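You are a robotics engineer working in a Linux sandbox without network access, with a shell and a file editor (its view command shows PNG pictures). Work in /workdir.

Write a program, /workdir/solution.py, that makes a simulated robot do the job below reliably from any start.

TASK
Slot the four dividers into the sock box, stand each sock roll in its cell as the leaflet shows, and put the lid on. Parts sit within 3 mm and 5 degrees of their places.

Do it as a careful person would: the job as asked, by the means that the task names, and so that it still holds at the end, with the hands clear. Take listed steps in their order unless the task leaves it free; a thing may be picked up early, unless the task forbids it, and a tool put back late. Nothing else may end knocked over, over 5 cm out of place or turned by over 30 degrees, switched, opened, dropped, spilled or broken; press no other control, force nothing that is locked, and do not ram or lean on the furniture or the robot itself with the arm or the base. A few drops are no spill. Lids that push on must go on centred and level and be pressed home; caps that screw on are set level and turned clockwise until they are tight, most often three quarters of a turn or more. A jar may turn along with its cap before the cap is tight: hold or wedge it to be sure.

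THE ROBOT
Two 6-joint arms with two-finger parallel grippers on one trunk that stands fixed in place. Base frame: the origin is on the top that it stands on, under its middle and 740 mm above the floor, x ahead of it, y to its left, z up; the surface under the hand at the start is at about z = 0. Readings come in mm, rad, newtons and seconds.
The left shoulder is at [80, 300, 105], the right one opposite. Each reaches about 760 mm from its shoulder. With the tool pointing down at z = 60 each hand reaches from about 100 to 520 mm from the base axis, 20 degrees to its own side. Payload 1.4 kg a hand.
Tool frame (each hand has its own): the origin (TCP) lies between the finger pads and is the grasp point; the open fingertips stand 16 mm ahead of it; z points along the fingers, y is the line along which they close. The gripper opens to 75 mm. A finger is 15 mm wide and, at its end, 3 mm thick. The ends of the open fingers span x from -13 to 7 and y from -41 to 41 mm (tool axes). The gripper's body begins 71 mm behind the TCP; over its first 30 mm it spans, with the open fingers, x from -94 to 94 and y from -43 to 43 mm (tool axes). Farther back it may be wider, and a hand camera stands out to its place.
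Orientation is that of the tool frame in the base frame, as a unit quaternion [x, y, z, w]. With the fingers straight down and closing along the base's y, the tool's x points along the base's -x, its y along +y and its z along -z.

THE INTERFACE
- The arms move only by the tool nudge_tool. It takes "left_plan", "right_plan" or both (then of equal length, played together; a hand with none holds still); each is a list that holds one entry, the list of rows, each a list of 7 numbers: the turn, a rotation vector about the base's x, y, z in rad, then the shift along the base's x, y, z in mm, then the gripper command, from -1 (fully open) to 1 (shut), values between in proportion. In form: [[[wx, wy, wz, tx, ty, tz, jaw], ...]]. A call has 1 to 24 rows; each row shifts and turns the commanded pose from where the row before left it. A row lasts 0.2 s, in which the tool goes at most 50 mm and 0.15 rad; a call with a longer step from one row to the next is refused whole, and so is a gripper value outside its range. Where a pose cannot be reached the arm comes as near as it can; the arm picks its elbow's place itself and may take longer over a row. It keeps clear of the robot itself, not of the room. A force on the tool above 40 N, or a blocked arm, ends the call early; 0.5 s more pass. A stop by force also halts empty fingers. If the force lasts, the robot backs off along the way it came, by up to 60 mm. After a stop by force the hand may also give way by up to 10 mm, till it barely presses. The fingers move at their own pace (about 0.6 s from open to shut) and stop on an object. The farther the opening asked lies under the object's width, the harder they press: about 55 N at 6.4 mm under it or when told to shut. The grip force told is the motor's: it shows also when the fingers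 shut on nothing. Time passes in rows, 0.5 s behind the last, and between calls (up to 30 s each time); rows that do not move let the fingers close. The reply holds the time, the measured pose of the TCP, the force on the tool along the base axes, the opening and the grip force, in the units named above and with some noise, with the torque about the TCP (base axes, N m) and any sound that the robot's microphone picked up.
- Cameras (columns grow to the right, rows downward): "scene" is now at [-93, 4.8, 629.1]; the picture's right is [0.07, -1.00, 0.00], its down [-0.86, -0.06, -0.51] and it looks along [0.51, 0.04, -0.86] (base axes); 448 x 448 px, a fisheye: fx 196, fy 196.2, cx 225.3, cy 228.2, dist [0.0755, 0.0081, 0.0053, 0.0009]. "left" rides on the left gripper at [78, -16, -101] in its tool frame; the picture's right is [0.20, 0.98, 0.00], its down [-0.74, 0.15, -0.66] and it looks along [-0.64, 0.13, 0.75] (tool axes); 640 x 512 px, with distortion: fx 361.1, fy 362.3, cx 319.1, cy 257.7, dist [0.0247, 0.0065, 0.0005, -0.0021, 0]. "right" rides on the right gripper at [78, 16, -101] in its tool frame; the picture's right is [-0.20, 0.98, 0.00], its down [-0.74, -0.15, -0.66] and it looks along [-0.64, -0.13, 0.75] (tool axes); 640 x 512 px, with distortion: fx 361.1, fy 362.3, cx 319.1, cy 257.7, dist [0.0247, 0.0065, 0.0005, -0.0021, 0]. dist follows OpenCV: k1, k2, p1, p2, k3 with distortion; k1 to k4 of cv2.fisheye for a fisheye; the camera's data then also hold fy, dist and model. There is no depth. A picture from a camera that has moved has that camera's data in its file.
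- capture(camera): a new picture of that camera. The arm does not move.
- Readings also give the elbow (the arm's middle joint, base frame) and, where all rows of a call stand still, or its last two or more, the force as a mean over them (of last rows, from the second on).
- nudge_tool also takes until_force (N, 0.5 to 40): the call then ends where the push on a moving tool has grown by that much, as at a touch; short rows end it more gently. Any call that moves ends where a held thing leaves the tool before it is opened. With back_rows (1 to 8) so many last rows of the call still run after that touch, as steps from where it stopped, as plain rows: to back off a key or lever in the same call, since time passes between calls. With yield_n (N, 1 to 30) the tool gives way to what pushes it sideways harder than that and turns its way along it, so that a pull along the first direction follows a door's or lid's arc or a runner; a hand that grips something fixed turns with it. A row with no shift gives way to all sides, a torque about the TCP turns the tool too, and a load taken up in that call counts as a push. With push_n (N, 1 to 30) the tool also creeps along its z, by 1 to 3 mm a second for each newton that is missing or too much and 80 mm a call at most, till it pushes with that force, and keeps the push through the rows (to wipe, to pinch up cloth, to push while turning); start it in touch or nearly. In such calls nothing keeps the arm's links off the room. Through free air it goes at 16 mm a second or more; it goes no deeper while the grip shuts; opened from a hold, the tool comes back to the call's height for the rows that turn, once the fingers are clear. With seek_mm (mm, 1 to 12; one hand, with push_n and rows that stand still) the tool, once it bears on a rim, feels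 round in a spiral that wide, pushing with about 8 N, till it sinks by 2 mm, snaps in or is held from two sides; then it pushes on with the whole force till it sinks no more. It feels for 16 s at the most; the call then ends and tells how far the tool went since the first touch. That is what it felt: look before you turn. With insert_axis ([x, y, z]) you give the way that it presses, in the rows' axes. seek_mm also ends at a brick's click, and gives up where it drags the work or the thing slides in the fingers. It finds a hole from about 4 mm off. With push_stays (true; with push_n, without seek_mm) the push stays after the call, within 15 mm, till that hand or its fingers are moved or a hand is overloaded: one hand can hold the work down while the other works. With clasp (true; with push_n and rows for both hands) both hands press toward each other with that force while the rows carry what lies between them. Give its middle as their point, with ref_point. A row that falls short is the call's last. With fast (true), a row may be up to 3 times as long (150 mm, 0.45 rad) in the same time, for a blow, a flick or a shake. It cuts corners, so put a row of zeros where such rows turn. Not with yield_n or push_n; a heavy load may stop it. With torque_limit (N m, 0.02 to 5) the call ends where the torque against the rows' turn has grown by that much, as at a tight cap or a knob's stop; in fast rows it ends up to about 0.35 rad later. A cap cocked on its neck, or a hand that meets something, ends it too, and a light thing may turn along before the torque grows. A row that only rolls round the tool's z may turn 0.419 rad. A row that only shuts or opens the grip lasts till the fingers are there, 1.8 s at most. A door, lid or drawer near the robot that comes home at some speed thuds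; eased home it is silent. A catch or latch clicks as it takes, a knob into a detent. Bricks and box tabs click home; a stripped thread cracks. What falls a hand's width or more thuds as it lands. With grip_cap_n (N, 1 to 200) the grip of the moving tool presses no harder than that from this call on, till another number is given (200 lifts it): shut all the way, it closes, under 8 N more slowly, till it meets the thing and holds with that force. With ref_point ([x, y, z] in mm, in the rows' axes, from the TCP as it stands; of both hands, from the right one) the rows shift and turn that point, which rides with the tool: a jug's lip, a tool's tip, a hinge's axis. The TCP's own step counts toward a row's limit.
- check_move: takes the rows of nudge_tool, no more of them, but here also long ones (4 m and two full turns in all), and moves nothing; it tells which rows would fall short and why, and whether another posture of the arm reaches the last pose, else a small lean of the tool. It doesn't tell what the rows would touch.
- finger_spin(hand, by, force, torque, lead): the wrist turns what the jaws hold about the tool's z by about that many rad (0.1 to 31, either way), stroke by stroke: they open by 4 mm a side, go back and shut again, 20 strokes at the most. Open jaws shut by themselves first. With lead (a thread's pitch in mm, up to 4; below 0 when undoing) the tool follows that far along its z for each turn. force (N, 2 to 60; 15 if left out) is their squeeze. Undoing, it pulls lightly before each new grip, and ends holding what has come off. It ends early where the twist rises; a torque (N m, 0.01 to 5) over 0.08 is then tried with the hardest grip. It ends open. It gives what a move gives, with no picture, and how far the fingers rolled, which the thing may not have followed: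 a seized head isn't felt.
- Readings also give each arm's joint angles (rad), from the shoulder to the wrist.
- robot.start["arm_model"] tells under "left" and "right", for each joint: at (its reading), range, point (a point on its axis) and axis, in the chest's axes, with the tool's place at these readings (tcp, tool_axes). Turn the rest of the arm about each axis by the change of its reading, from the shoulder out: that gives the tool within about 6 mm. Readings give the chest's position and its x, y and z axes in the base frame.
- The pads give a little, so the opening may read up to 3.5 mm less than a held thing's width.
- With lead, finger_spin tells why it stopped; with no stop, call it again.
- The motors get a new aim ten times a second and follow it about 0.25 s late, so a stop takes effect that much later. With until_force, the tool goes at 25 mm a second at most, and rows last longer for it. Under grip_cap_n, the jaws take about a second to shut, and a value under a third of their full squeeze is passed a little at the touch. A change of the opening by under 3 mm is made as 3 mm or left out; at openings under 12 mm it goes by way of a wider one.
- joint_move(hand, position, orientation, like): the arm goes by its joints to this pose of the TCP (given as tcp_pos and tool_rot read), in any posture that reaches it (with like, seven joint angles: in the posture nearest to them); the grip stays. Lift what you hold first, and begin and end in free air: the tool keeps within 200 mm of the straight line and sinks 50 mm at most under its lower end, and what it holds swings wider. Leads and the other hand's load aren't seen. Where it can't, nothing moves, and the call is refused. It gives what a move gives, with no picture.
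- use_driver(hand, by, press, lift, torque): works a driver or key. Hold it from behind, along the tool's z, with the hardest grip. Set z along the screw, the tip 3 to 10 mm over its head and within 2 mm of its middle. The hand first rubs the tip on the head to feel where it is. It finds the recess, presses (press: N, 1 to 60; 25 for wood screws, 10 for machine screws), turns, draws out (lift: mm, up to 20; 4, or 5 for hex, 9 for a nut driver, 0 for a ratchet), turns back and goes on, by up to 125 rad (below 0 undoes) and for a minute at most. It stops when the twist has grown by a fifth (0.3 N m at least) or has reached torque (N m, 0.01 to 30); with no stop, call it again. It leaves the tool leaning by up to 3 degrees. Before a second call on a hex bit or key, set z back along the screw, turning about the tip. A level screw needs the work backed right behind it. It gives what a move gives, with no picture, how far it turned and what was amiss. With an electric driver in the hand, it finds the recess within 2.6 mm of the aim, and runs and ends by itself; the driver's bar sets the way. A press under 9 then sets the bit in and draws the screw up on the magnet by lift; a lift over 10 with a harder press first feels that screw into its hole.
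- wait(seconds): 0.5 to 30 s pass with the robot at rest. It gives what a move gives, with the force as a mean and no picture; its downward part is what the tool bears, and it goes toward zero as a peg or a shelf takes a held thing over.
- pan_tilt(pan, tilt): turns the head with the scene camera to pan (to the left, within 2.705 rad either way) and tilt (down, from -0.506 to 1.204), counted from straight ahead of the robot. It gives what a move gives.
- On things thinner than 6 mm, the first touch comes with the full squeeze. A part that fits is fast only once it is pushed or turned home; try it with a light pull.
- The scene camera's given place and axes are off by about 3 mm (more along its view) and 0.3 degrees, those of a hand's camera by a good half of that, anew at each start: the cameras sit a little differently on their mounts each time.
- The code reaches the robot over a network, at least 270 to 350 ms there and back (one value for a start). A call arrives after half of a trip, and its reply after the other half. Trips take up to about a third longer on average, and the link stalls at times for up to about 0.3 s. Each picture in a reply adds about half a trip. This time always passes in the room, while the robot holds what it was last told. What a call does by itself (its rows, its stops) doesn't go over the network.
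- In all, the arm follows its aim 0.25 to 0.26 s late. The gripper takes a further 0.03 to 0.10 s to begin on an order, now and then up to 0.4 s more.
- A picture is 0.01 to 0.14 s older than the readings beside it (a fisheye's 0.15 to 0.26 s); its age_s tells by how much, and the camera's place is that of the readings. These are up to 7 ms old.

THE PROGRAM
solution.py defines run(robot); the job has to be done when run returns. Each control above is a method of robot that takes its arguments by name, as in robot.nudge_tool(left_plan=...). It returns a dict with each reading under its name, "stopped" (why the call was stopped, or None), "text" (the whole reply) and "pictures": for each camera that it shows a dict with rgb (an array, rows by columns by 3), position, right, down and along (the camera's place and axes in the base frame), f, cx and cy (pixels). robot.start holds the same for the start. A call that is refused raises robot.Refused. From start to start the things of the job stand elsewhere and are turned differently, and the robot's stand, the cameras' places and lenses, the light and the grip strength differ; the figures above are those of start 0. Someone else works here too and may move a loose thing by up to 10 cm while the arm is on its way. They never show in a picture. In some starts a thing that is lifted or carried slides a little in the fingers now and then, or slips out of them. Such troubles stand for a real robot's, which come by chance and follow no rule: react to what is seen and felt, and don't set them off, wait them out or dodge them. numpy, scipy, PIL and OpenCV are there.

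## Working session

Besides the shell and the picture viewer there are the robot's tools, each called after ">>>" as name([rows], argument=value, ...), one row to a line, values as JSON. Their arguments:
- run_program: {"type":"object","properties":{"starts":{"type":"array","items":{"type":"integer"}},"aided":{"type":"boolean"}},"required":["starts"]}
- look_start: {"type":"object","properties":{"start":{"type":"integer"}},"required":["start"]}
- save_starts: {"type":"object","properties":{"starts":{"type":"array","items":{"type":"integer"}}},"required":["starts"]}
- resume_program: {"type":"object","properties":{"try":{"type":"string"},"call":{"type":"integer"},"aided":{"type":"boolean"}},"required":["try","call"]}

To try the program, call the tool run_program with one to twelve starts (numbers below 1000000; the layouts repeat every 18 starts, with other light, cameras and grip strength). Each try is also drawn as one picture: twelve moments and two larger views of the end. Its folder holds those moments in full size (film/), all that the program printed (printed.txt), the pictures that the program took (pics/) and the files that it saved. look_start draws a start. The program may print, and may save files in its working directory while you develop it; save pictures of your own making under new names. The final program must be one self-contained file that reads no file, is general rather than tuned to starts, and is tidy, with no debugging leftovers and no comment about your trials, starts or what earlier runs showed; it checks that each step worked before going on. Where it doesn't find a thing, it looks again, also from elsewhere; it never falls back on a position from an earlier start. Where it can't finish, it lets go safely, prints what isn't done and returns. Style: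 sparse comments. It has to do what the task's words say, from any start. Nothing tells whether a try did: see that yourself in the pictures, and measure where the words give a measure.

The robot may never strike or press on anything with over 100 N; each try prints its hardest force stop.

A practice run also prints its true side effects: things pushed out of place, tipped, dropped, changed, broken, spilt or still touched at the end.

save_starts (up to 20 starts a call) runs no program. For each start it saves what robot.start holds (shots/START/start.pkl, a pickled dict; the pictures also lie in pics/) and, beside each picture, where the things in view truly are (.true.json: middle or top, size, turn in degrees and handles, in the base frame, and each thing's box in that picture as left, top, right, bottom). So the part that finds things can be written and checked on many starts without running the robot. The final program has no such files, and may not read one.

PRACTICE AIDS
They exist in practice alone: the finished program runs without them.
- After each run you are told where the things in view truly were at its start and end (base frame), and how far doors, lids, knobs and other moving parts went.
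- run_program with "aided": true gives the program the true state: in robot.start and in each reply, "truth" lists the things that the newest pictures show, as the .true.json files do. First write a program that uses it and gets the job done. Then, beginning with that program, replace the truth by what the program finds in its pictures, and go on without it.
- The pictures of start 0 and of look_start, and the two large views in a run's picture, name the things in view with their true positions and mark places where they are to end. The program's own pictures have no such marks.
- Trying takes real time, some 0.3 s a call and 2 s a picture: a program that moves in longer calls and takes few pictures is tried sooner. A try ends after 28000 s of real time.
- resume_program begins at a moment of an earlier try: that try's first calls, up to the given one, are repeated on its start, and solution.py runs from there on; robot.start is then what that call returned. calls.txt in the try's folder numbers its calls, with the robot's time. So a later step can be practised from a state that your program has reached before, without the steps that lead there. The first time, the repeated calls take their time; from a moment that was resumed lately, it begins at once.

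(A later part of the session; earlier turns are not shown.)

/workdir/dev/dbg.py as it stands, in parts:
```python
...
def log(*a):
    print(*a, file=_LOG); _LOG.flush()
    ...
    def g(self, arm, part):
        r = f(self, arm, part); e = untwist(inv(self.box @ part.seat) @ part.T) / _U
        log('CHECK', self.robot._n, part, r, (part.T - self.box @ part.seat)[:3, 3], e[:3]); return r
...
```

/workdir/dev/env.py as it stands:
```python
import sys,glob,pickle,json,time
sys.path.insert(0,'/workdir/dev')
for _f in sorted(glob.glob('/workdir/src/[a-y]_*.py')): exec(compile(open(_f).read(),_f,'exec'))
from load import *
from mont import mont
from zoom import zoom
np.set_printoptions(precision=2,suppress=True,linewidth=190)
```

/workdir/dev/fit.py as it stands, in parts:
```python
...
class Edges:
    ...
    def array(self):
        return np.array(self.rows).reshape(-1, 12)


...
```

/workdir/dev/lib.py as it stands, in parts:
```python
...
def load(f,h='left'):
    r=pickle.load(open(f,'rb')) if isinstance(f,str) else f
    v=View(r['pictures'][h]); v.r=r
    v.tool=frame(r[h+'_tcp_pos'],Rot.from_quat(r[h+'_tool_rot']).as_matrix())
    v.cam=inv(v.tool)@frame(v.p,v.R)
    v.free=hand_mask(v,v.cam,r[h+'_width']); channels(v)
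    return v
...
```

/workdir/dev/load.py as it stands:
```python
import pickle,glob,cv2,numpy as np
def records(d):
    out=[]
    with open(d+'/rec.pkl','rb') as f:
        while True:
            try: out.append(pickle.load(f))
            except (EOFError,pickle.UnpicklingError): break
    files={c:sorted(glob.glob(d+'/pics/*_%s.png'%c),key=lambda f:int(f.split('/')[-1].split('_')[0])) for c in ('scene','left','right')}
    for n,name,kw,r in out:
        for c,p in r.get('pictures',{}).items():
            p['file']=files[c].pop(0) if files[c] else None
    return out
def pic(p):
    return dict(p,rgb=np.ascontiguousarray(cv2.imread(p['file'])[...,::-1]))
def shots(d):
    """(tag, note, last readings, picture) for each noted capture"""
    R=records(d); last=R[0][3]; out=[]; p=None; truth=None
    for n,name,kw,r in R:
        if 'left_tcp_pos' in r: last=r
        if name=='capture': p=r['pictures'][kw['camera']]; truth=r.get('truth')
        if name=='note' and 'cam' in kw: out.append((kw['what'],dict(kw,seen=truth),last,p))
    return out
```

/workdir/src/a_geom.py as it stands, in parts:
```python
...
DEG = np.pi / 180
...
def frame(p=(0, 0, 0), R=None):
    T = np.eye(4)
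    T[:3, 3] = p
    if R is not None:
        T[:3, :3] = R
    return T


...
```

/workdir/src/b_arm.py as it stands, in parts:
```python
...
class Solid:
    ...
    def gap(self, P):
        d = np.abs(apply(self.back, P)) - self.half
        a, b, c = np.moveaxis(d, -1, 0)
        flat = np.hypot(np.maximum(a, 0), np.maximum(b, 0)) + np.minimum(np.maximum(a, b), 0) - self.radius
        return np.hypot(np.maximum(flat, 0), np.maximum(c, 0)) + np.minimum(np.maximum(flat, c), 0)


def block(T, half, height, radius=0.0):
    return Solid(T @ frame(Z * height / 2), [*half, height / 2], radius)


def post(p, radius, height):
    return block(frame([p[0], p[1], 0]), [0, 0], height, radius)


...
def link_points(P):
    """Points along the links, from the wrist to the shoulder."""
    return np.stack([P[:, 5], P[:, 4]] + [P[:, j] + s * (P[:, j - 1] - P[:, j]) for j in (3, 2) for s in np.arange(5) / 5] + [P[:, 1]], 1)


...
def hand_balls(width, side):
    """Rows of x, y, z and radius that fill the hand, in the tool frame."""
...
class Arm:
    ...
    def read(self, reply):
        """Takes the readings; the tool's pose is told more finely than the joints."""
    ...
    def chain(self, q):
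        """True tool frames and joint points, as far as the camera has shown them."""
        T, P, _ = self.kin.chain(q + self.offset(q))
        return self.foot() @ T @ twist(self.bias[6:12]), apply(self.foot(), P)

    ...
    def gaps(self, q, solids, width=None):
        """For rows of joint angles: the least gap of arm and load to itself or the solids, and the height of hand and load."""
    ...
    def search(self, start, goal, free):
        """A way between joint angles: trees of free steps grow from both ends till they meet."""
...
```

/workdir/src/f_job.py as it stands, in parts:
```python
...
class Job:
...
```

```bash
cd /workdir && ls runs/025_start51 runs/025_start51/film | head -50; sed -n 1,60p runs/025_start51/log.txt | cut -c1-230; cat dev/fake.py
```

```text
runs/025_start51:
calls.txt
cp_015.pkl
cp_069.pkl
cp_093.pkl
dbg
film
film.png
log.txt
pics
printed.txt
rec.pkl
solution.py

runs/025_start51/film:
00_0s.png
01_18s.png
02_38s.png
03_48s.png
04_66s.png
05_86s.png
06_104s.png
07_126s.png
08_150s.png
09_167s.png
10_183s.png
11_202s.png
  9 left  read_leaflet:1140/calibrate:1134 box ok hits 241 share 0.92 strain  1.3 moved [ 5.7 -2.7  3.5] tcp [268.7 124.4 217.6] w 75.0 rolls 2
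 11 left  read_leaflet:1140/calibrate:1134 box ok hits 271 share 0.95 strain  2.6 moved [-0.3  4.  -0.2] tcp [221.3  49.6 186.1] w 75.0 rolls 2
 13 left  read_leaflet:1140/calibrate:1134 box ok hits 181 share 0.89 strain  3.1 moved [ 1.4 -1.5  0.5] tcp [336.5 161.9 180.2] w 75.0 rolls 4
 15 left  read_leaflet:1142              box -- hits   0 share 0.00 strain  0.0 moved [ 0.7  1.  -0.3] tcp [481.2 -82.1 169.6] w 75.0 rolls 5
     fit read_leaflet:1142: hits 123 share 1.00 strain 11.1 d [ -0.1   5.9   0.1 -12.   -2.8   0. ] sd [0.1 0.2 0.2 1.  0.4 0.2]
['black', 'grey', 'white', 'blue', 'green', 'teal', 'red', 'yellow', 'pink']
CHECKPOINT call 15 step 0 cpu 4
 17 left  find_dividers:1257             box ok hits  37 share 0.93 strain  0.3 moved [ 0.3 -0.1  0. ] tcp [170.4 263.5 145.3] w 75.0 rolls 6
 19 left  find_dividers:1257             box -- hits   0 share 0.00 strain  0.0 moved [-0.   0.1  0. ] tcp [278.4 296.2 145.9] w 75.0 rolls 5
 21 left  find_dividers:1257             box -- hits  14 share 0.70 strain  0.6 moved [-0.  0.  0.] tcp [339.2 275.4 145.4] w 75.0 rolls 5
     choose left long divider [163.7 404.    0. ] cost 62 [-71.   0.  39.] (yaw 94 lean 0) (yaw -90 lean 0) t 0.1
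     choose left long divider [343.1 365.    0. ] cost 32 [-71.8   0.   38.6] (yaw 88 lean 10) (yaw -90 lean 10) t 0.1
     choose left long divider [343.1 365.    0. ] cost 32 [-71.8   0.   38.6] (yaw 88 lean 10) (yaw -90 lean 10) t 0.1
 23 left  take:1200                      box ok hits  56 share 1.00 strain  3.7 moved [0.2 0.3 1.8] tcp [341.2 267.7 100.2] w 75.0 rolls 5
     fit take:1200: hits 181 share 0.90 strain 1.3 d [ 0.   0.2  0.2  2.8 -0.3  2.8] sd [0.4 0.3 0.  1.1 0.3 1.1]
     glide 26 take:1202/grasp:1209 z 71.4 left [ 0.1  0.1 -0.   0.9  1.2 -0.9] F [-1.1 -0.6  2.8]
     settle take:1202/grasp:1210 calls 1 from [ 0.1  0.1 -0.   0.9  1.2 -0.9] to [-0.1  0.1 -0.2  0.4  0.6 -1. ] F [ 5.5 -0.3  1.5]
     settle take:1202/grasp:1212 calls 2 from [-0.  -0.  -0.  -0.8  0.3  0.1] to [-0.1 -0.   0.1  0.1  0.5  0.2] F [-1.6  0.6 -1.6]
     glide 33 slot:1287 z 56.5 left [ 0.1 -0.   0.1  0.1 -0.9 -0.4] F [ 0.9 -0.5 -3.9]
 36 left  slot:1291                      box ok hits 106 share 0.85 strain  0.5 moved [ 0.2  0.8 -1. ] tcp [386.2 257.4 134.3] w 3.2 rolls 5
     fit slot:1291: hits 48 share 0.92 strain 1.7 d [-0.   0.7  0.   0.6 -1.7 -0.8] sd [0.2 0.3 0.1 0.4 0.3 1.8]
 38 left  slot:1294                      box ok hits 138 share 0.81 strain  0.1 moved [-0.  0. -0.] tcp [350.5 150.2 134.9] w 3.2 rolls 5
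     glide 39 slot:1295 z 128.6 left [-0.1 -0.2 -0.  -0.6 -0.6  0.1] F [ 1.  -1.2  2.7]
     glide 40 slot:1295 z 123.6 left [ 0.1 -0.   0.  -0.4  0.5 -0.4] F [ 5.7 -3.   2. ]
     glide 41 slot:1295 z 118.6 left [ 0.1  0.  -0.2  1.1  0.4  0. ] F [1.2 0.5 1.7]
     glide 42 slot:1295 z 113.6 left [ 0.  -0.  -0.2 -0.   0.3 -0.1] F [ 2.1 -1.7  2.1]
     sink slot:1295 left 74.9 F [ 2.1 -1.7  2.1]
     glide 43 slot:1297 z 108.6 left [-0.1 -0.1 -0.  -0.2  0.9 -0.7] F [ 2.7 -2.5  3.1]
     glide 44 slot:1298 z 108.6 left [ 0.  -0.1  0.1 -0.   0.6  0.2] F [-6.5  3.4 -2.4]
     glide 45 slot:1299 z 105.6 left [-0.1 -0.1 -0.1 -0.   0.8  0. ] F [ 2.  -0.3  3. ]
 46 left  slot:1300                      box ok hits 137 share 0.85 strain  0.5 moved [-0.4 -0.6  0.1] tcp [368.  151.8 105.7] w 3.2 rolls 5
     glide 47 slot:1301 z 102.6 left [-0.1 -0.1 -0.1 -0.3  0.3 -0.2] F [ 0.3 -0.8  1.7]
     glide 48 slot:1301 z 100.1 left [-0.1  0.   0.   0.5  0.9  0.1] F [ 3.3 -0.3  1.7]
     glide 49 slot:1301 z 97.6 left [-0.  -0.1 -0.1 -0.9 -0.1 -0.1] F [ 2.1 -2.1  1.4]
     glide 50 slot:1301 z 95.6 left [ 0.   0.   0.   0.5  0.6 -0.7] F [1.5 0.6 0.8]
     sink slot:1301 left 1.4 F [1.5 0.6 0.8]
     glide 51 slot:1302 z 93.6 left [-0.   0.  -0.   0.5  0.4  0.5] F [0.3 0.7 2.3]
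     glide 52 slot:1302 z 91.6 left [ 0.1 -0.  -0.2 -0.8 -0.4  0.9] F [-3.2  0.6 -0.5]
     glide 53 slot:1302 z 89.6 left [ 0.1  0.  -0.2  0.9  0.2  0.8] F [ 2.4 -0.7  2.8]
     glide 54 slot:1302 z 86.6 left [ 0.2  0.1  0.   0.3 -0.7  1.9] F [ 0.4 -0.5  2.1]
     glide 55 slot:1302 z 83.0 left [ 0.3  0.1  0.2  0.1 -0.5  0.4] F [ 1.9 -0.8  1. ]
     glide 56 slot:1302 z 77.9 left [ 0.3  0.2  0.  -0.4 -0.5  0.8] F [ 1.1 -0.7  2.1]
     sink slot:1302 left -14.9 F [ 1.1 -0.7  2.1]
     glide 57 slot:1302 z 72.6 left [ 0.5  0.1  0.  -0.6 -0.4  0.3] F [ 2.5 -0.6  2.2]
     glide 58 slot:1302 z 67.6 left [ 0.3  0.3  0.2 -0.  -0.1  0.9] F [ 1.6 -0.2  0.7]
     glide 59 slot:1302 z 62.6 left [ 0.6  0.2 -0.1 -0.6 -1.1  1.1] F [-0.8 -0.9  1.3]
     glide 60 slot:1302 z 57.6 left [ 0.1  0.1  0.   0.4 -0.4 -0. ] F [-6.7  3.6 -1.6]
     glide 61 slot:1302 z 52.6 left [ 0.2  0.1 -0.1  0.4 -0.6  0.9] F [-0.9  0.3  2.5]
     glide 62 slot:1302 z 47.6 left [ 0.4  0.1  0.1 -0.8 -0.7 -0.1] F [ 2.6 -1.5  1.3]
     glide 63 slot:1302 z 42.6 left [ 0.3  0.1  0.1  0.2 -0.8  2.9] F [-4.1  1.9  7. ]
     glide 64 slot:1302 z 38.0 left [ 0.6  0.3 -0.   1.5 -0.   6.1] F [ 1.  -1.1 18.2]
     sink slot:1302 left -0.3 F [ 1.  -1.1 18.2]
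 69 left  slotted:1308                   box ok hits 162 share 0.93 strain  0.7 moved [0.8 0.3 0.5] tcp [320.5  69.8 177.6] w 75.0 rolls 5
     fit slotted:1309: hits 141 share 0.70 strain 0.0 d [ 0.  -0.1 -0.   0.   0.   0.2] sd [0.1 0.1 0.1 0.3 0.3 0.4]
CHECK 69 long divider True [ 0.  -0.   0.2] [ 0.  -0.1 -0. ]
CHECKPOINT call 69 step 1 cpu 8
     choose left long divider [163.7 404.    0. ] cost 55 [-71.   0.  39.] (yaw 94 lean 0) (yaw -90 lean 0) t 0.1
     choose left long divider [163.7 404.    0. ] cost 55 [-71.   0.  39.] (yaw 94 lean 0) (yaw -90 lean 0) t 0.1
TROUBLE 70 Trouble('left arm stopped: out of reach') attempt:1483/assemble:1449/take:1199/hover:1190/travel:1010/travel:441/follow:362/send:339
TROUBLE 77 NoView('no view for the left arm') attempt:1483/assemble:1447/pick_divider:1266/find_dividers:1257/view:1126
"""Offline stand-in: exact kinematics with a bias, ray-cast pictures, no physics.  usage: fake.py start [...]"""
import sys, os, glob, pickle, time
sys.path.insert(0, '/workdir/dev')
from load import records, pic, shots
K = int(sys.argv[1]); d = glob.glob('/workdir/runs/01[34]_start%d' % (18 + K % 18))[0]
os.makedirs('/tmp/fake%d' % K, exist_ok=True); os.chdir('/tmp/fake%d' % K); os.system('rm -rf dbg cp_*')
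exec(compile(open('/workdir/solution.py').read(), '/workdir/solution.py', 'exec'))
OAK, WAL = np.array([2.0, 1.35, 0.6]), np.array([1.15, 0.68, 0.38])
def tone_rgb(t, k=1.0):
    c = np.exp([t[1] * k, 0, t[2] * k]); return c / np.cbrt(c.prod()) * np.exp(t[0])
class Fake:
    class Refused(Exception): pass
    def __init__(s):
        R = records(d); s.start = dict(R[0][3]); s.start['pictures'] = {c: pic(p) for c, p in s.start['pictures'].items()}
        s.scene = pic(shots(d)[1][3]); th = [r for r in R if r[1] == 'note'][-1][2]['things']
        s.A = {h: Arm(s, h, np.array([0, 0, 105.])) for h in ('left', 'right')}; rng = np.random.default_rng(K)
        s.cmd = {h: a.told.copy() for h, a in s.A.items()}; s.w = dict(left=75., right=75.); s.held = {}; s.t = 0; s.rays = {}
        for a in s.A.values(): a.bias = rng.normal(size=24) * Arm.ERRORS * np.r_[np.full(12, 0.8), np.zeros(12)]
        s.th = {}
        for i, t in enumerate(th):
            n = t['name']; T = upright([*t['centre'][:2], t['foot_top_z'][0]], t['yaw'] * DEG)
            if 'roll' in n: s.th[n.split()[0]] = ['roll', T]
            elif 'divider' in n: s.th[n.split()[0] + str(i)] = [n.split()[0], T]
            elif 'lid' in n: s.th['lid'] = ['lid', T @ upright([0, 0, 0], np.pi / 2)]
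            elif 'box' in n: s.box = T @ upright([0, 0, 0], np.pi / 2)
            else: s.sheet = T @ upright([0, 0, 0], np.pi / 2) @ frame([-94, 0, 0], rot(Y * SHEET_LEAN))
    def reply(s):
        r = dict(stopped=None, text='', t=s.t, pictures={})
        for h, a in s.A.items():
            T = a.kin.pose(a.q)
            r.update({h + '_tcp_pos': T[:3, 3].tolist(), h + '_tool_rot': Rot.from_matrix(T[:3, :3]).as_quat().tolist(), h + '_width': s.w[h], h + '_wrist_force': [0, 0, 0],
                      h + '_joint angles': np.insert(a.q, 2, 0).tolist(), h + '_grip_force': 0, h + '_wrist_torque': [0, 0, 0]})
        return r
    def pan_tilt(s, **k): return s.reply()
    def wait(s, **k): return s.reply()
    def joint_move(s, **k): return s.reply()
    def nudge_tool(s, left_plan=None, right_plan=None, **k):
        h = 'left' if left_plan else 'right'; a = s.A[h]; rows = np.array((left_plan or right_plan)[0]); P = []
        assert len(rows) <= 24 and np.linalg.norm(rows[:, 3:6], axis=1).max() <= 50 and np.linalg.norm(rows[:, :3], axis=1).max() <= 0.15 and np.abs(rows[:, 6]).max() <= 1, rows
        for r in rows: s.cmd[h] = frame(s.cmd[h][:3, 3] + r[3:6], rot(r[:3]) @ s.cmd[h][:3, :3]); P.append(s.cmd[h])
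        Q = a.kin.solve(P); s.t += 0.2 * len(rows) + 0.8
        if a.kin.margin(Q).min() < -0.03: print('   FAKE out of reach', h, a.kin.margin(Q).min()); return dict(s.reply(), text='out of reach')
        for q in Q:
            e = q - a.q; fr = np.array([2, 3, 3, 5, 6, 12]) / 1000; a.q = a.q + np.sign(e) * np.maximum(np.abs(e) - fr, 0)
        T = a.pose(); want = 37.5 * (1 - rows[-1, 6])
        if h in s.held:
            n, H, w = s.held[h]; s.th[n][1] = T @ H
            if want > w + 2:
                del s.held[h]; U = s.th[n][1]; B = inv(s.box) @ U; inside = (np.abs(B[:2, 3]) < BOX).all()
                z = (75 if n == 'lid' else FLOOR) if inside else 0
                print('   FAKE release', n, 'in box' if inside else 'on table', (B if inside else U)[:3, 3].round(1), 'yaw %.1f tilt %.1f' % (yaw_of(B) / DEG, np.arccos(min(1, U[2, 2])) / DEG))
                s.th[n][1] = levelled(U, z)
        elif want < s.w[h]:
            for n, (kind, U) in s.th.items():
                p = apply(inv(U) @ T, [-2, 0, 5]); w = dict(roll=47.1, lid=26.9).get(kind, 3.0)
                ok = abs(p[0]) < LENGTH[kind] / 2 and abs(p[1]) < s.w[h] / 2 and p[2] < TALL if kind in LENGTH else np.hypot(*p[:2]) < 14 and p[2] < (64 if kind == 'roll' else 40)
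                if ok and want < w:
                    H = inv(T) @ U
                    if kind in LENGTH:
                        y = H[:3, 1]; v = np.cross(y, Y * np.sign(y[1])); H = frame(R=rot(v)) @ H; H[1, 3] = 0
                    else: H[1, 3] -= apply(H, Z * p[2])[1]
                    s.held[h] = (n, H, w); s.th[n][1] = T @ H; print('   FAKE grasp', h, n, p.round(1))
        s.w[h] = max(want, s.held[h][2]) if h in s.held else want
        return s.reply()
    def capture(s, camera):
        if camera == 'scene': return dict(pictures=dict(scene=s.scene))
        a, p = s.A[camera], s.start['pictures'][camera]; C = a.pose() @ a.mount; v = View(p)
        if camera not in s.rays:
            uv = grid(np.arange(512), np.arange(640))[:, ::-1]
            xy = cv2.undistortPoints(uv[:, None], np.array([[v.f[0], 0, v.c[0]], [0, v.f[1], v.c[1]], [0, 0, 1]]), v.k[:5])[:, 0]
            s.rays[camera] = np.c_[xy, np.ones(len(xy))].reshape(512, 640, 3).astype(np.float32)
        D = s.rays[camera]; dz = D @ C[2, :3]; depth = np.where(dz < -1e-3, -C[2, 3] / np.minimum(dz, -1e-3), 1e4); im = np.ones((512, 640, 3), np.float32)
        def draw(T, half, col, cyl=False, tex=None):
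            half = np.array(half, float); M = inv(T) @ C; Pc = apply(inv(M), grid(*[np.linspace(-1, 1, 5)] * 3) * half)
            if Pc[:, 2].max() < 5: return
            uv = v.pixels(Pc); lo = np.clip(uv.min(0) - 25, 0, [640, 512]).astype(int); hi = np.clip(uv.max(0) + 25, 0, [640, 512]).astype(int)
            if (hi <= lo).any(): return
            roi = np.s_[lo[1]:hi[1], lo[0]:hi[0]]; dd = D[roi] @ M[:3, :3].T.astype(np.float32) + 1e-9; o = M[:3, 3].astype(np.float32)
            t1, t2 = (-half.astype(np.float32) - o) / dd, (half.astype(np.float32) - o) / dd; tn, tf = np.minimum(t1, t2), np.maximum(t1, t2)
            if cyl:
                A = dd[..., 0] ** 2 + dd[..., 1] ** 2; B = dd[..., 0] * o[0] + dd[..., 1] * o[1]; q = B * B - A * (o[0] ** 2 + o[1] ** 2 - half[0] ** 2); r = np.sqrt(np.maximum(q, 0))
                tn[..., 0] = tn[..., 1] = (-B - r) / A; tf[..., 0] = tf[..., 1] = np.where(q > 0, (-B + r) / A, -1)
            t = np.maximum(np.maximum(tn[..., 0], tn[..., 1]), tn[..., 2]); hit = (t < np.minimum(np.minimum(tf[..., 0], tf[..., 1]), tf[..., 2])) & (t > 1) & (t < depth[roi])
            top = tn[..., 2][hit] == t[hit]; c = np.where(top, 1.0, 0.62)[:, None] * col
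            if tex: c = tex(o + dd[hit] * t[hit][:, None], top, c)
            im[roi][hit] = c; depth[roi][hit] = t[hit]
        for b in border(s.box, WALL, RIM): draw(b.T, b.half, OAK)
        draw(s.box, [*BOX - 1, FLOOR], OAK * 0.85)
        def panel(P, top, c):
            c[:] = 1.9; P = P + [0, 0, SHEET[1] / 2] - PANEL
            for k, n in enumerate(SOCKS): c[np.hypot(P[:, 1] - 29.3 * (1 - k % 3), P[:, 2] - 24.5 * (1 - k // 3)) < 8] = tone_rgb(np.array(SOCKS[n]) * 0.65 + [0, 0.05, -0.08])
            return c
        draw(s.sheet @ frame([1, 0, SHEET[1] / 2]), [1, *SHEET / 2], OAK, tex=panel)
        def spiral(P, top, c):
            r = np.hypot(P[:, 0], P[:, 1]); return c * (1 + 0.15 * top * np.cos(r * 2 * np.pi / SPIRAL - np.arctan2(P[:, 1], P[:, 0])))[:, None]
        for n, (kind, U) in s.th.items():
            if kind == 'roll': draw(U @ frame(Z * 32), [24, 24, 32], tone_rgb(SOCKS[n]), True, spiral)
            elif kind == 'lid':
                for b in border(U, LID_BAR, LID_TOP): draw(b.T, b.half, OAK)
                draw(U @ frame(Z * 29), [14, 14, 6], OAK, True)
            else:
                for c in (0, 1.5, 3): draw(U @ frame(Z * 24), [LENGTH[kind] / 2 - c, THICK[kind] / 2, 21 + c], OAK * 1.05 if kind == 'long' else WAL)
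        rgb = np.uint8(np.clip(im * 105, 0, 255)); T = a.kin.pose(a.q) @ a.mount
        return dict(pictures={camera: dict(p, rgb=rgb, position=T[:3, 3], right=T[:3, 0], down=T[:3, 1], along=T[:3, 2])})
F = Fake(); run(F); print('done', K, 'time %.0f' % F.t, 'cpu %.0f' % time.process_time())
```

>>> look_start(start=51)

```text
t: 0.0
left_tcp_pos: [192.6, 522.4, 124.0]
left_tool_rot: [-0.005, 1.0, -0.001, -0.005]
left_wrist_force: [-0.1, 1.3, 1.1]
left_wrist_torque: [-0.01, 0.03, 0.01]
left_width: 75.0
left_grip_force: 0.0
left_joint angles: [-0.897, 0.054, 0.0, 1.777, 1.319, 1.578, -0.888]
left_elbow: [81.2, 327.1, 368.8]
right_tcp_pos: [399.3, -297.2, 130.8]
right_tool_rot: [0.005, 1.0, 0.004, 0.003]
right_wrist_force: [-0.8, 0.4, 0.2]
right_wrist_torque: [0.04, 0.03, 0.02]
right_width: 75.0
right_grip_force: 0.0
right_joint angles: [0.003, 0.435, 0.0, 1.271, 1.431, 1.564, 0.012]
right_elbow: [191.2, -300.0, 344.9]
chest position: [0.1, 0.1, 105.2]
chest axes: [[1.0, 0.0, 0.0], [0.0, 1.0, 0.0], [0.0, 0.0, 1.0]]
head pan, tilt: [0.456, 0.944]
pictures: runs/027_start51/pics/000_scene.png, runs/027_start51/pics/000_right.png, runs/027_start51/pics/000_left.png
```

View /workdir/runs/025_start51/film/04_66s.png

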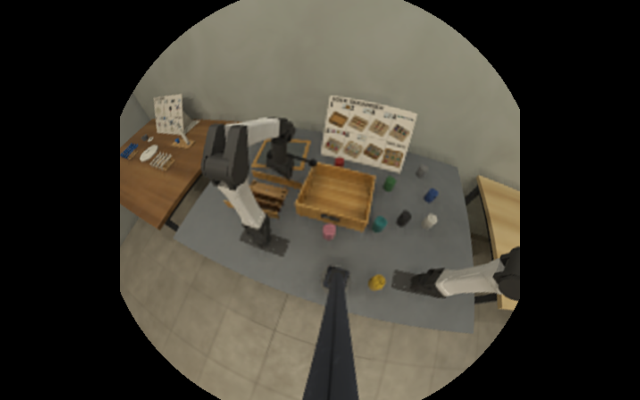

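```bash
cd /workdir && python3 dev/t50.py runs/025_start51 70 72 nudge_tool 700; cat dev/t50.py; python3 - <<'E'
import sys; sys.path.insert(0,'/workdir/dev')
exec(open('/workdir/dev/off.py').read())
R=records('/workdir/runs/025_start51')
for n,name,kw,r in R:
    if n in (69,70):
        print(n,name,r.get('left_tcp_pos'),r.get('left_tool_rot'),r.get('left_joint angles'))
for t in R[0][3]['truth']: print(t)
E
```

```text
70 nudge_tool rows 17 [-1.700e-01  1.800e-01  1.650e+00 -1.521e+02  2.528e+02 -7.780e+01
 -1.700e+01]
    t: 154.3 | left_tcp_pos: [168.8, 328.6, 105.3] | left_tool_rot: [-0.702, 0.712, 0.011, -0.009] | left_wrist_force: [1.7, 1.1, 3.2] | left_wrist_torque: [0.08, 0.01, -0.07] | left_width: 75.0 | left_grip_force: 0.0 | left_joint angles: [-0.562, -0.539, 0.0, 2.295, 1.407, 1.588, 0.995] | left_elbow: [-38.0, 238.0, 332.0] | left hand out of reach, approached as far as the arm can: row 15 (row 15: the arm would meet the robot's body; short by 5.0 mm and 0.035 rad) | right_tcp_pos: [-185.8, -655.1, 228.8] | right_tool_rot: [0.835, 0.431, -0.3, 0.162] | right_wrist_force: [-0.1, -0.2, 0.6] | right_wrist_torque: [0.01, -0.02, 0.0] | right_width: 75.0 | right_grip_force: 0.0 | right_joint angles: [-2.18, 0.195, 0.0, 1.304, 0.946, 
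71 wait rows 0 {'seconds': 1}
    t: 156.2 | left_tcp_pos: [168.8, 328.5, 105.2] | left_tool_rot: [-0.703, 0.711, 0.011, -0.009] | left_wrist_force: [1.3, 0.8, 1.8] | left_mean force: [1.86, 1.83, 1.75] | left_wrist_torque: [0.08, -0.01, -0.06] | left_width: 75.0 | left_grip_force: 0.1 | left_joint angles: [-0.562, -0.539, 0.0, 2.295, 1.407, 1.588, 0.997] | left_elbow: [-38.0, 238.0, 332.0] | right_tcp_pos: [-185.8, -655.1, 228.8] | right_tool_rot: [0.835, 0.431, -0.3, 0.162] | right_wrist_force: [-0.2, 0.6, 0.5] | right_mean force: [0.02, 0.2, 0.02] | right_wrist_torque: [0.0, 0.01, 0.01] | right_width: 75.0 | right_grip_force: 0.1 | right_joint angles: [-2.18, 0.195, 0.0, 1.304, 0.946, 1.564, 0.01] | right_elbow: [19.1, -358.0, 363.9] | chest position: [0.1, 0
72 nudge_tool rows 9 [-0.   0.   0.  -0.8 -0.5  4.7 -9. ]
    t: 158.9 | left_tcp_pos: [168.5, 328.1, 105.5] | left_tool_rot: [-0.703, 0.711, 0.011, -0.009] | left_wrist_force: [-1.8, 1.6, -2.4] | left_wrist_torque: [0.08, 0.01, -0.06] | left_width: 75.0 | left_grip_force: 0.1 | left_joint angles: [-0.562, -0.541, 0.0, 2.295, 1.41, 1.588, 0.998] | left_elbow: [-38.3, 238.0, 331.2] | right_tcp_pos: [-185.8, -655.1, 228.8] | right_tool_rot: [0.835, 0.431, -0.3, 0.162] | right_wrist_force: [1.0, -0.1, -0.5] | right_wrist_torque: [0.02, -0.02, 0.01] | right_width: 75.0 | right_grip_force: 0.0 | right_joint angles: [-2.18, 0.195, 0.0, 1.304, 0.946, 1.564, 0.01] | right_elbow: [19.1, -358.0, 363.9] | left joints allow a turn about the tool's z of: [2.967, -0.175] | chest position: [0.1, 0.1, 1
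import sys,pickle,numpy as np
d,lo,hi=sys.argv[1],int(sys.argv[2]),int(sys.argv[3]); name=sys.argv[4] if len(sys.argv)>4 else None
f=open(d+'/rec.pkl','rb')
while True:
    try: n,nm,kw,r=pickle.load(f)
    except EOFError: break
    if lo<=n<=hi and nm!='note':
        rows=(kw.get('left_plan') or kw.get('right_plan') or [[]])[0]
        print(n,nm,'rows',len(rows),np.round(np.sum(rows,0),2) if rows else kw)
        print('   ',r.get('text','')[:int(sys.argv[5]) if len(sys.argv)>5 else 700].replace('\n',' | '))
        for t in r.get('truth') or []:
            if name and name in t.get('name',''): print('      ',{k:v for k,v in t.items() if k in('name','middle','turn','tilt','size')})
69 capture None None None
70 nudge_tool [168.8, 328.6, 105.3] [-0.702, 0.712, 0.011, -0.009] [-0.562, -0.539, 0.0, 2.295, 1.407, 1.588, 0.995]
{'name': 'long divider', 'centre': [157.0, 405.0, 24.0], 'size': [258.0, 4.0, 48.0], 'yaw': -86.0, 'tilt': 0, 'foot_top_z': [0.0, 48.0]}
{'name': 'short divider', 'centre': [194.0, 390.0, 32.0], 'size': [216.0, 4.0, 48.0], 'yaw': -90.0, 'tilt': 0, 'foot_top_z': [8.0, 56.0]}
{'name': 'long divider', 'centre': [336.0, 369.0, 24.0], 'size': [258.0, 4.0, 48.0], 'yaw': -91.0, 'tilt': 0, 'foot_top_z': [0.0, 48.0]}
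{'name': 'short divider', 'centre': [228.0, 390.0, 32.0], 'size': [216.0, 4.0, 48.0], 'yaw': -90.0, 'tilt': 0, 'foot_top_z': [8.0, 56.0]}
{'name': 'black sock roll', 'centre': [296.0, -205.0, 32.0], 'size': [48.0, 48.0, 64.0], 'yaw': -151.0, 'tilt': 0, 'foot_top_z': [0.0, 64.0]}
{'name': 'grey sock roll', 'centre': [606.0, -298.0, 32.0], 'size': [48.0, 48.0, 64.0], 'yaw': 142.0, 'tilt': 0, 'foot_top_z': [0.0, 64.0]}
{'name': 'white sock roll', 'centre': [316.0, -321.0, 32.0], 'size': [48.0, 48.0, 64.0], 'yaw': 142.0, 'tilt': 0, 'foot_top_z': [0.0, 64.0]}
{'name': 'blue sock roll', 'centre': [460.0, -338.0, 32.0], 'size': [48.0, 48.0, 64.0], 'yaw': 119.0, 'tilt': 0, 'foot_top_z': [0.0, 64.0]}
{'name': 'green sock roll', 'centre': [460.0, -131.0, 32.0], 'size': [48.0, 48.0, 64.0], 'yaw': 101.0, 'tilt': 0, 'foot_top_z': [0.0, 64.0]}
{'name': 'teal sock roll', 'centre': [243.0, -108.0, 32.0], 'size': [48.0, 48.0, 64.0], 'yaw': 99.0, 'tilt': 0, 'foot_top_z': [0.0, 64.0]}
{'name': 'red sock roll', 'centre': [503.0, 113.0, 32.0], 'size': [48.0, 48.0, 64.0], 'yaw': 26.0, 'tilt': 0, 'foot_top_z': [0.0, 64.0]}
{'name': 'yellow sock roll', 'centre': [26.0, -136.0, 32.0], 'size': [48.0, 48.0, 64.0], 'yaw': 26.0, 'tilt': 0, 'foot_top_z': [0.0, 64.0]}
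{'name': 'pink sock roll', 'centre': [159.0, 70.0, 32.0], 'size': [48.0, 48.0, 64.0], 'yaw': 161.0, 'tilt': 0, 'foot_top_z': [0.0, 64.0]}
{'name': 'sock box lid', 'centre': [527.0, 430.0, 18.0], 'size': [274.0, 232.0, 35.0], 'yaw': 100.0, 'tilt': 0, 'foot_top_z': [0.0, 35.0]}
{'name': 'sock box', 'centre': [325.0, 80.0, 40.0], 'size': [274.0, 232.0, 80.0], 'yaw': -90.0, 'tilt': 0, 'foot_top_z': [0.0, 80.0]}
{'name': 'leaflet', 'centre': [674.0, 20.0, 133.0], 'size': [420.0, 193.0, 265.0], 'yaw': -90.0, 'tilt': 0, 'foot_top_z': [0.0, 265.0]}
```

```bash
cd /workdir && cat dev/r_probe.py; cat dev/mkprobe3.py 2>/dev/null || ls dev/mkprobe*; cat dev/t53.py
```

```text
def run(robot):
    job = Job(robot)
    job.right.travel(np.r_[-125 * DEG, job.right.raised[2][1:]], MAST)
    job.right.travel(np.r_[-125 * DEG, job.right.raised[4][1:]], MAST)
    arm, out, t0 = job.left, [], _time.time()
    for name, path in _pickle.load(open('/workdir/dev/probe_in.pkl', 'rb')):
        if _time.time() - t0 > 600: break
        Ts = arm.kin.chain(np.r_[[arm.q], path])[0]
        rows = [[*rotvec(B[:3, :3] @ A[:3, :3].T).tolist(), *(B - A)[:3, 3].tolist(), -1.0] for A, B in zip(Ts, Ts[1:])]
        try: r = robot.check_move(left_plan=[rows])['text']
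        except Exception as e: r = 'ERR ' + str(e)
        out.append((name, path, r))
    _pickle.dump((out, job.right.q), open('probe.pkl', 'wb'))
    print(len(out), out[0][2][:600])
dev/mkprobe.py
dev/mkprobe2.py
import pickle,sys,numpy as np,glob,re
exec(''.join(open(f).read() for f in sorted(glob.glob('/workdir/src/[a-y]_*.py'))))
np.set_printoptions(precision=1,suppress=True,linewidth=200)
class R: start=pickle.load(open('/workdir/shots/0/start.pkl','rb'))
job=Job(R); arm=job.left; arm.SAG=0
out,_=pickle.load(open('/workdir/runs/026_start36/probe.pkl','rb'))
rows=[]
for name,path,text in out:
    m=re.search(r'short: row (\d+)',text); k=int(m.group(1))-1 if m else None
    if k is not None and k<5: continue
    q=path[k] if m else path[-1]
    T=arm.pose(q); g=arm.gaps([path[k-1] if m else q,q],[])[:,0]
    Tq,P=arm.chain(q[None]); b=hand_balls(75,1); h=apply(T,b[:,:3]); d=post(arm.kin.base,55,130).gap(h)-b[:,3]
    l=link_points(P)[0]; e=(np.linalg.norm(h[:,None]-l[None,-5:],axis=2).min(1)-LINK-b[:,3])
    why=re.search(r'\(row \d+: (.*?);',text).group(1) if m else 'free'
    rows.append((why,g[0],g[1],np.hypot(*(T[:2,3]-arm.kin.base[:2])),T[2,3],d.min(),d.argmin(),e.min(),e.argmin()))
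for w in set(r[0] for r in rows):
    v=np.array([r[1:] for r in rows if r[0]==w]); print(w,len(v),np.percentile(v[:,1],[0,10,50,90,100]))
v=np.array([r[1:] for r in rows if 'body' in r[0]]); print(v[np.argsort(-v[:,1])[:14]])
```

```bash
cd /workdir && cat dev/mkprobe2.py; python3 dev/t53.py
```

```text
import pickle,sys,numpy as np,glob,time
exec(''.join(open(f).read() for f in sorted(glob.glob('/workdir/src/[a-y]_*.py'))))
class R: start=pickle.load(open('/workdir/shots/0/start.pkl','rb'))
job=Job(R); arm=job.left
rng=np.random.default_rng(1); out=[]
for k in range(1500):
    b=rng.uniform(-1.2,1.2); z=rng.uniform(30,220); yaw=b+rng.uniform(-1.9,1.9); lean=max(0,rng.uniform(-25,35))*DEG
    Ts=[tool_at(arm.kin.base+[r*np.cos(b),r*np.sin(b),z],yaw,lean) for r in np.linspace(250,70,20)]
    q=arm.kin.solve(Ts); m=arm.kin.margin(q)>0.02
    n=len(q) if m.all() else np.argmin(m)
    if n<12 or arm.gaps(q[:n],[])[-1,0]>30: continue
    out.append(('own',np.r_[np.linspace(arm.q,q[0],5)[1:],q[:n]]))
    if len(out)>=300: break
pickle.dump(out,open('/workdir/dev/probe_in.pkl','wb')); print(len(out),k)
the arm would meet the robot's body 229 [-18.3 -10.2  -4.6   0.9  31.3]
free 71 [-14.6  -6.8   8.2  25.9  29.8]
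[[ 40.1  31.3 136.3  50.1  40.6  13.   31.3  13. ]
 [ 36.3  27.1 145.8  45.6  37.1  28.   27.1  28. ]
 [ 24.7  15.5 145.8  36.8  23.9  29.   15.5  29. ]
 [ 20.6  14.1 136.3  56.6  16.3  46.   14.1  46. ]
 [ 21.8  12.9 136.3  63.2  19.9  28.   12.9  28. ]
 [ 18.2  11.2 136.3  45.2  11.2  46.   14.   46. ]
 [ 18.5   9.4 136.3  59.1  17.   13.    9.4  13. ]
 [ 17.7   8.5 136.3  43.1  17.9  29.    8.5  28. ]
 [ 17.3   8.4 136.3  44.4  15.3  29.    8.4  29. ]
 [ 15.2   6.3 136.3  33.6  13.8  13.    6.3  13. ]
 [ 13.1   3.7 212.1  54.7  12.9  46.    3.7  46. ]
 [ 12.    3.  136.3  31.    9.2  13.    3.   13. ]
 [ 11.3   2.6 126.8  64.9   8.3  28.    2.6  28. ]
 [  9.4   2.3 145.8  46.6   3.2  46.    2.3  46. ]]
```

```bash
cd /workdir && cat > dev/t56.py <<'E'
import pickle,sys,numpy as np,glob,re
exec(''.join(open(f).read() for f in sorted(glob.glob('/workdir/src/[a-y]_*.py'))))
np.set_printoptions(precision=1,suppress=True,linewidth=200)
class R: start=pickle.load(open('/workdir/shots/0/start.pkl','rb'))
job=Job(R); arm=job.left; arm.SAG=0
out,_=pickle.load(open('/workdir/runs/026_start36/probe.pkl','rb'))
bad,ok=[],[]
for name,path,text in out:
    m=re.search(r'short: row (\d+)',text); k=int(m.group(1))-1 if m else None
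    if k is not None and k<5: continue
    if m: bad.append(path[k]); ok.append(path[k-1])
    else: ok.append(path[-1])
q51=np.array([-0.562, -0.539, 2.295, 1.407, 1.588, 0.995]); ok.append(q51)
bad,ok=np.array(bad),np.array(ok)
def parts(q,w=75):
    T,P=arm.chain(q); b=hand_balls(w,1); h=np.einsum('nij,kj->nki',T[:,:3,:3],b[:,:3])+T[:,None,:3,3]
    l=link_points(P); own=(np.linalg.norm(h[:,:,None]-l[:,None,-5:],axis=3).min(2)-b[:,3]).min(1)
    return T,h,b,own
print('q51',arm.gaps([q51],[]))
for L in (45,50):
  for r,H in ((55,130),(60,130),(62,130),(62,150),(65,130),(60,160),(60,170)):
    for foot in (None,[42,58,45],[50,66,50],[55,70,60]):
        res=[]
        for q in (bad,ok):
            T,h,b,own=parts(q); g=np.minimum(own-L,(post(arm.kin.base,r,H).gap(h)-b[:,3]).min(1))
            if foot: g=np.minimum(g,(block(frame(arm.kin.base-Y*50),foot[:2],foot[2]).gap(h)-b[:,3]).min(1))
            res.append(g)
        print(L,r,H,foot,'bad',np.percentile(res[0],[50,90,97,100]),'ok',np.percentile(res[1],[0,10,50]),'q51 %.1f'%res[1][-1])
T,h,b,own=parts(bad); g=arm.gaps(bad,[])[:,0]
for i in np.argsort(-g)[:14]: print(g[i].round(1),T[i,:3,3]-arm.kin.base,'yaw',round(np.arctan2(-T[i,0,1],T[i,1,1])/DEG),'lean',round(np.arccos(-T[i,2,2])/DEG))
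E
python3 dev/t56.py
```

```text
q51 [[ 5.6 88. ]]
45 55 130 None bad [-4.6  0.9  8.6 31.3] ok [-14.8  -4.8   4.3] q51 5.6
45 55 130 [42, 58, 45] bad [-4.7  0.3  2.4 31.3] ok [-14.8  -4.8   4. ] q51 5.6
45 55 130 [50, 66, 50] bad [-4.8  0.3  2.4 31.3] ok [-14.8  -5.6   3.9] q51 5.6
45 55 130 [55, 70, 60] bad [-5.  -0.   1.8 31.3] ok [-14.9  -8.1   3.5] q51 5.6
45 60 130 None bad [-5.3  0.4  8.4 31.3] ok [-17.8  -5.6   3.5] q51 4.0
45 60 130 [42, 58, 45] bad [-5.3 -0.1  1.9 31.3] ok [-17.8  -5.6   3.2] q51 4.0
45 60 130 [50, 66, 50] bad [-5.5 -0.2  1.9 31.3] ok [-17.8  -6.1   3.2] q51 4.0
45 60 130 [55, 70, 60] bad [-5.6 -0.4  1.6 31.3] ok [-17.8  -8.4   3. ] q51 4.0
45 62 130 None bad [-5.8 -0.   8.3 31.3] ok [-19.8  -6.2   2.5] q51 2.0
45 62 130 [42, 58, 45] bad [-5.8 -0.5  1.5 31.3] ok [-19.8  -6.2   2.4] q51 2.0
45 62 130 [50, 66, 50] bad [-6.  -0.5  1.4 31.3] ok [-19.8  -6.5   2.2] q51 2.0
45 62 130 [55, 70, 60] bad [-6.1 -0.8  1.3 31.3] ok [-19.8  -8.4   2. ] q51 2.0
45 62 150 None bad [-9.1 -0.5  6.6 30.5] ok [-28.4 -11.4  -0.1] q51 -5.8
45 62 150 [42, 58, 45] bad [-9.1 -1.2  1.4 30.5] ok [-28.4 -11.4  -0.3] q51 -5.8
45 62 150 [50, 66, 50] bad [-9.3 -1.4  1.2 30.5] ok [-28.4 -11.4  -1. ] q51 -5.8
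45 62 150 [55, 70, 60] bad [-9.6 -1.5  1.1 30.5] ok [-28.4 -11.7  -1. ] q51 -5.8
45 65 130 None bad [-7.5 -1.6  5.5 30.6] ok [-21.9  -8.4   0.6] q51 -0.8
45 65 130 [42, 58, 45] bad [-7.5 -2.   0.7 30.6] ok [-21.9  -8.4   0.6] q51 -0.8
45 65 130 [50, 66, 50] bad [-7.7 -2.1  0.4 30.6] ok [-21.9  -8.6   0.3] q51 -0.8
45 65 130 [55, 70, 60] bad [-7.7 -2.5  0.4 30.6] ok [-21.9  -9.2   0.2] q51 -0.8
45 60 160 None bad [-8.8 -0.5  6.7 31.3] ok [-31.7 -13.    0.1] q51 -4.0
45 60 160 [42, 58, 45] bad [-8.8 -0.9  1.9 31.3] ok [-31.7 -13.   -0.1] q51 -4.0
45 60 160 [50, 66, 50] bad [-9.  -0.9  1.9 31.3] ok [-31.7 -13.   -0.7] q51 -4.0
45 60 160 [55, 70, 60] bad [-9.1 -1.1  1.6 31.3] ok [-31.7 -13.1  -0.9] q51 -4.0
45 60 170 None bad [-9.  -0.5  6.7 31.3] ok [-31.7 -16.3  -0.5] q51 -6.4
45 60 170 [42, 58, 45] bad [-9.  -1.4  1.9 31.3] ok [-31.7 -16.3  -0.6] q51 -6.4
45 60 170 [50, 66, 50] bad [-9.5 -1.5  1.9 31.3] ok [-31.7 -16.3  -1.8] q51 -6.4
45 60 170 [55, 70, 60] bad [-9.7 -1.5  1.6 31.3] ok [-31.7 -16.3  -1.8] q51 -6.4
50 55 130 None bad [-9.3 -4.1  3.6 26.3] ok [-19.8  -9.6  -0.6] q51 0.6
50 55 130 [42, 58, 45] bad [-9.3 -4.4 -1.9 26.3] ok [-19.8  -9.6  -0.6] q51 0.6
50 55 130 [50, 66, 50] bad [-9.4 -4.7 -2.6 26.3] ok [-19.8  -9.8  -0.8] q51 0.6
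50 55 130 [55, 70, 60] bad [-9.7 -4.7 -2.6 26.3] ok [-19.8 -10.6  -1. ] q51 0.6
50 60 130 None bad [-9.6 -4.1  3.6 26.3] ok [-19.8  -9.8  -0.7] q51 0.6
50 60 130 [42, 58, 45] bad [-9.6 -4.4 -1.9 26.3] ok [-19.8  -9.8  -0.7] q51 0.6
50 60 130 [50, 66, 50] bad [-9.8 -4.7 -2.6 26.3] ok [-19.8  -9.8  -1. ] q51 0.6
50 60 130 [55, 70, 60] bad [-9.9 -4.7 -2.6 26.3] ok [-19.8 -10.6  -1.1] q51 0.6
50 62 130 None bad [-9.6 -4.1  3.6 26.3] ok [-19.8  -9.9  -0.7] q51 0.6
50 62 130 [42, 58, 45] bad [-9.6 -4.4 -1.9 26.3] ok [-19.8  -9.9  -0.7] q51 0.6
50 62 130 [50, 66, 50] bad [-9.8 -4.7 -2.6 26.3] ok [-19.8 -10.1  -1. ] q51 0.6
50 62 130 [55, 70, 60] bad [-10.   -4.9  -2.6  26.3] ok [-19.8 -10.9  -1.1] q51 0.6
50 62 150 None bad [-11.1  -4.9   3.4  26.3] ok [-28.4 -13.4  -2.7] q51 -5.8
50 62 150 [42, 58, 45] bad [-11.1  -5.2  -1.9  26.3] ok [-28.4 -13.4  -2.8] q51 -5.8
50 62 150 [50, 66, 50] bad [-11.1  -5.4  -3.1  26.3] ok [-28.4 -13.4  -3. ] q51 -5.8
50 62 150 [55, 70, 60] bad [-11.4  -5.5  -3.1  26.3] ok [-28.4 -14.3  -3.2] q51 -5.8
50 65 130 None bad [-9.9 -4.4  3.4 26.3] ok [-21.9 -10.2  -1.1] q51 -0.8
50 65 130 [42, 58, 45] bad [-9.9 -4.7 -1.9 26.3] ok [-21.9 -10.2  -1.2] q51 -0.8
50 65 130 [50, 66, 50] bad [-10.1  -5.1  -2.6  26.3] ok [-21.9 -10.2  -1.6] q51 -0.8
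50 65 130 [55, 70, 60] bad [-10.3  -5.2  -2.6  26.3] ok [-21.9 -11.1  -1.6] q51 -0.8
50 60 160 None bad [-11.4  -4.9   3.4  26.3] ok [-31.7 -15.1  -2.8] q51 -4.0
50 60 160 [42, 58, 45] bad [-11.4  -5.2  -1.9  26.3] ok [-31.7 -15.1  -2.8] q51 -4.0
50 60 160 [50, 66, 50] bad [-11.6  -5.4  -3.1  26.3] ok [-31.7 -15.1  -3. ] q51 -4.0
50 60 160 [55, 70, 60] bad [-11.9  -5.5  -3.1  26.3] ok [-31.7 -15.1  -3.2] q51 -4.0
50 60 170 None bad [-11.7  -5.    3.4  26.3] ok [-31.7 -17.3  -3. ] q51 -6.4
50 60 170 [42, 58, 45] bad [-11.7  -5.3  -1.9  26.3] ok [-31.7 -17.3  -3. ] q51 -6.4
50 60 170 [50, 66, 50] bad [-11.9  -5.5  -3.1  26.3] ok [-31.7 -17.3  -3.5] q51 -6.4
50 60 170 [55, 70, 60] bad [-12.1  -5.5  -3.1  26.3] ok [-31.7 -17.3  -3.7] q51 -6.4
31.3 [ 58.2 123.2  50.1] yaw 110 lean 0
27.1 [  59.2 -133.2   45.6] yaw -128 lean 0
15.5 [  64.1 -130.9   36.8] yaw -163 lean 27
14.1 [  57.3 -123.7   56.6] yaw -109 lean 0
12.9 [  63.1 -120.8   63.2] yaw -130 lean 7
11.2 [  69.5 -117.3   45.2] yaw -109 lean 10
9.4 [ 67.1 118.6  59.1] yaw 145 lean 0
8.5 [  71.2 -116.3   43.1] yaw -148 lean 25
8.4 [ 63.  120.9  44.4] yaw -34 lean 22
6.3 [ 67.8 118.2  33.6] yaw 140 lean 33
3.7 [201.8 -65.3  54.7] yaw -27 lean 34
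3.0 [  85.1 -106.5   31. ] yaw 13 lean 30
2.6 [126.7   5.8  64.9] yaw -54 lean 17
2.3 [137.5 -48.4  46.6] yaw -48 lean 0
```

```bash
cd /workdir && python3 - <<'E'
import glob,re,numpy as np
np.set_printoptions(precision=1,suppress=True,linewidth=200)
rows=[]
for d in sorted(glob.glob('runs/02[25]_start*')):
    t=open(d+'/log.txt').read()
    for m in re.finditer(r'fit (slot|cover):(\d+): hits (\d+) share ([\d.]+) strain ([\d.]+) d \[([^\]]*)\]',t):
        dd=np.array(m.group(6).split(),float); rows.append((d[5:],m.group(1),int(m.group(3)),float(m.group(4)),float(m.group(5)),dd))
    print(d[5:], 'slot fits',len(re.findall('fit slot:',t)),'cover fits',len(re.findall('fit cover:',t)),'false checks',[m for m in re.findall(r'CHECK \d+ (.*?) False',t)])
for k in ('slot','cover'):
    v=np.array([np.r_[r[2:5],r[5]] for r in rows if r[1]==k]); print(k,len(v)); print(np.percentile(v,[0,5,50,95,100],axis=0))
for r in rows:
    if r[4]>9 or r[3]<0.7: print(r)
E
```

```text
022_start36 slot fits 4 cover fits 2 false checks ['grey roll', 'white roll', 'blue roll', 'blue roll', 'blue roll', 'blue roll', 'green roll', 'red roll', 'red roll', 'red roll', 'red roll', 'red roll', 'red roll', 'pink roll', 'pink roll', 'pink roll']
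022_start37 slot fits 4 cover fits 2 false checks ['blue roll', 'teal roll', 'teal roll', 'red roll', 'yellow roll', 'yellow roll', 'yellow roll', 'yellow roll']
022_start38 slot fits 4 cover fits 0 false checks ['short divider']
022_start39 slot fits 4 cover fits 2 false checks ['grey roll', 'red roll', 'red roll', 'pink roll', 'pink roll', 'pink roll']
022_start40 slot fits 4 cover fits 4 false checks ['black roll', 'blue roll', 'green roll', 'teal roll', 'yellow roll', 'pink roll', 'box lid']
022_start42 slot fits 4 cover fits 2 false checks ['black roll', 'white roll', 'blue roll', 'red roll']
022_start44 slot fits 4 cover fits 0 false checks []
022_start46 slot fits 4 cover fits 2 false checks ['white roll', 'white roll', 'blue roll', 'green roll', 'pink roll']
025_start43 slot fits 4 cover fits 2 false checks ['black roll', 'black roll', 'grey roll', 'white roll', 'blue roll', 'teal roll', 'red roll', 'red roll']
025_start45 slot fits 5 cover fits 2 false checks ['black roll', 'black roll', 'black roll', 'grey roll', 'grey roll', 'white roll', 'teal roll', 'pink roll']
025_start47 slot fits 4 cover fits 2 false checks ['blue roll', 'green roll', 'yellow roll']
025_start48 slot fits 4 cover fits 2 false checks ['grey roll', 'grey roll', 'grey roll', 'yellow roll', 'pink roll']
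025_start49 slot fits 4 cover fits 2 false checks ['black roll', 'blue roll', 'green roll']
025_start50 slot fits 4 cover fits 0 false checks ['short divider']
025_start51 slot fits 1 cover fits 0 false checks []
025_start52 slot fits 4 cover fits 0 false checks ['black roll', 'black roll']
025_start53 slot fits 4 cover fits 0 false checks ['black roll']
025_start56 slot fits 4 cover fits 6 false checks ['grey roll', 'white roll', 'blue roll', 'green roll', 'teal roll', 'red roll', 'box lid']
025_start57 slot fits 4 cover fits 2 false checks ['teal roll', 'red roll', 'pink roll']
025_start62 slot fits 4 cover fits 2 false checks ['white roll', 'green roll', 'teal roll', 'red roll']
slot 78
[[10.   0.3  0.1 -0.4 -1.5 -0.1 -5.9 -1.7 -5.4]
 [27.   0.9  0.2 -0.3 -1.1 -0.1 -3.8 -1.  -2.3]
 [39.   0.9  0.7 -0.1  0.2  0.  -0.4 -0.1 -0.2]
 [56.   1.   4.2  0.   1.4  0.1  1.2  0.6  1.1]
 [57.   1.   7.5  0.2  3.7  0.2  2.3  1.9  2.1]]
cover 34
[[ 68.    0.7   0.   -2.3  -3.4  -0.5  -3.6  -2.3  -0.1]
 [ 74.2   0.8   0.   -0.2  -0.4  -0.3  -2.2  -1.5  -0.1]
 [ 93.    0.9   0.1   0.   -0.    0.    0.    0.1   0.1]
 [120.9   1.    1.1   0.2   0.1   0.2   0.5   0.9   2.1]
 [131.    1.    4.4   0.2   0.2   0.5   1.7   1.6   2.5]]
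('025_start50', 'slot', 10, 0.27, 4.0, array([-0. , -1. , -0. , -3.8, -1.1, -1.2]))
```

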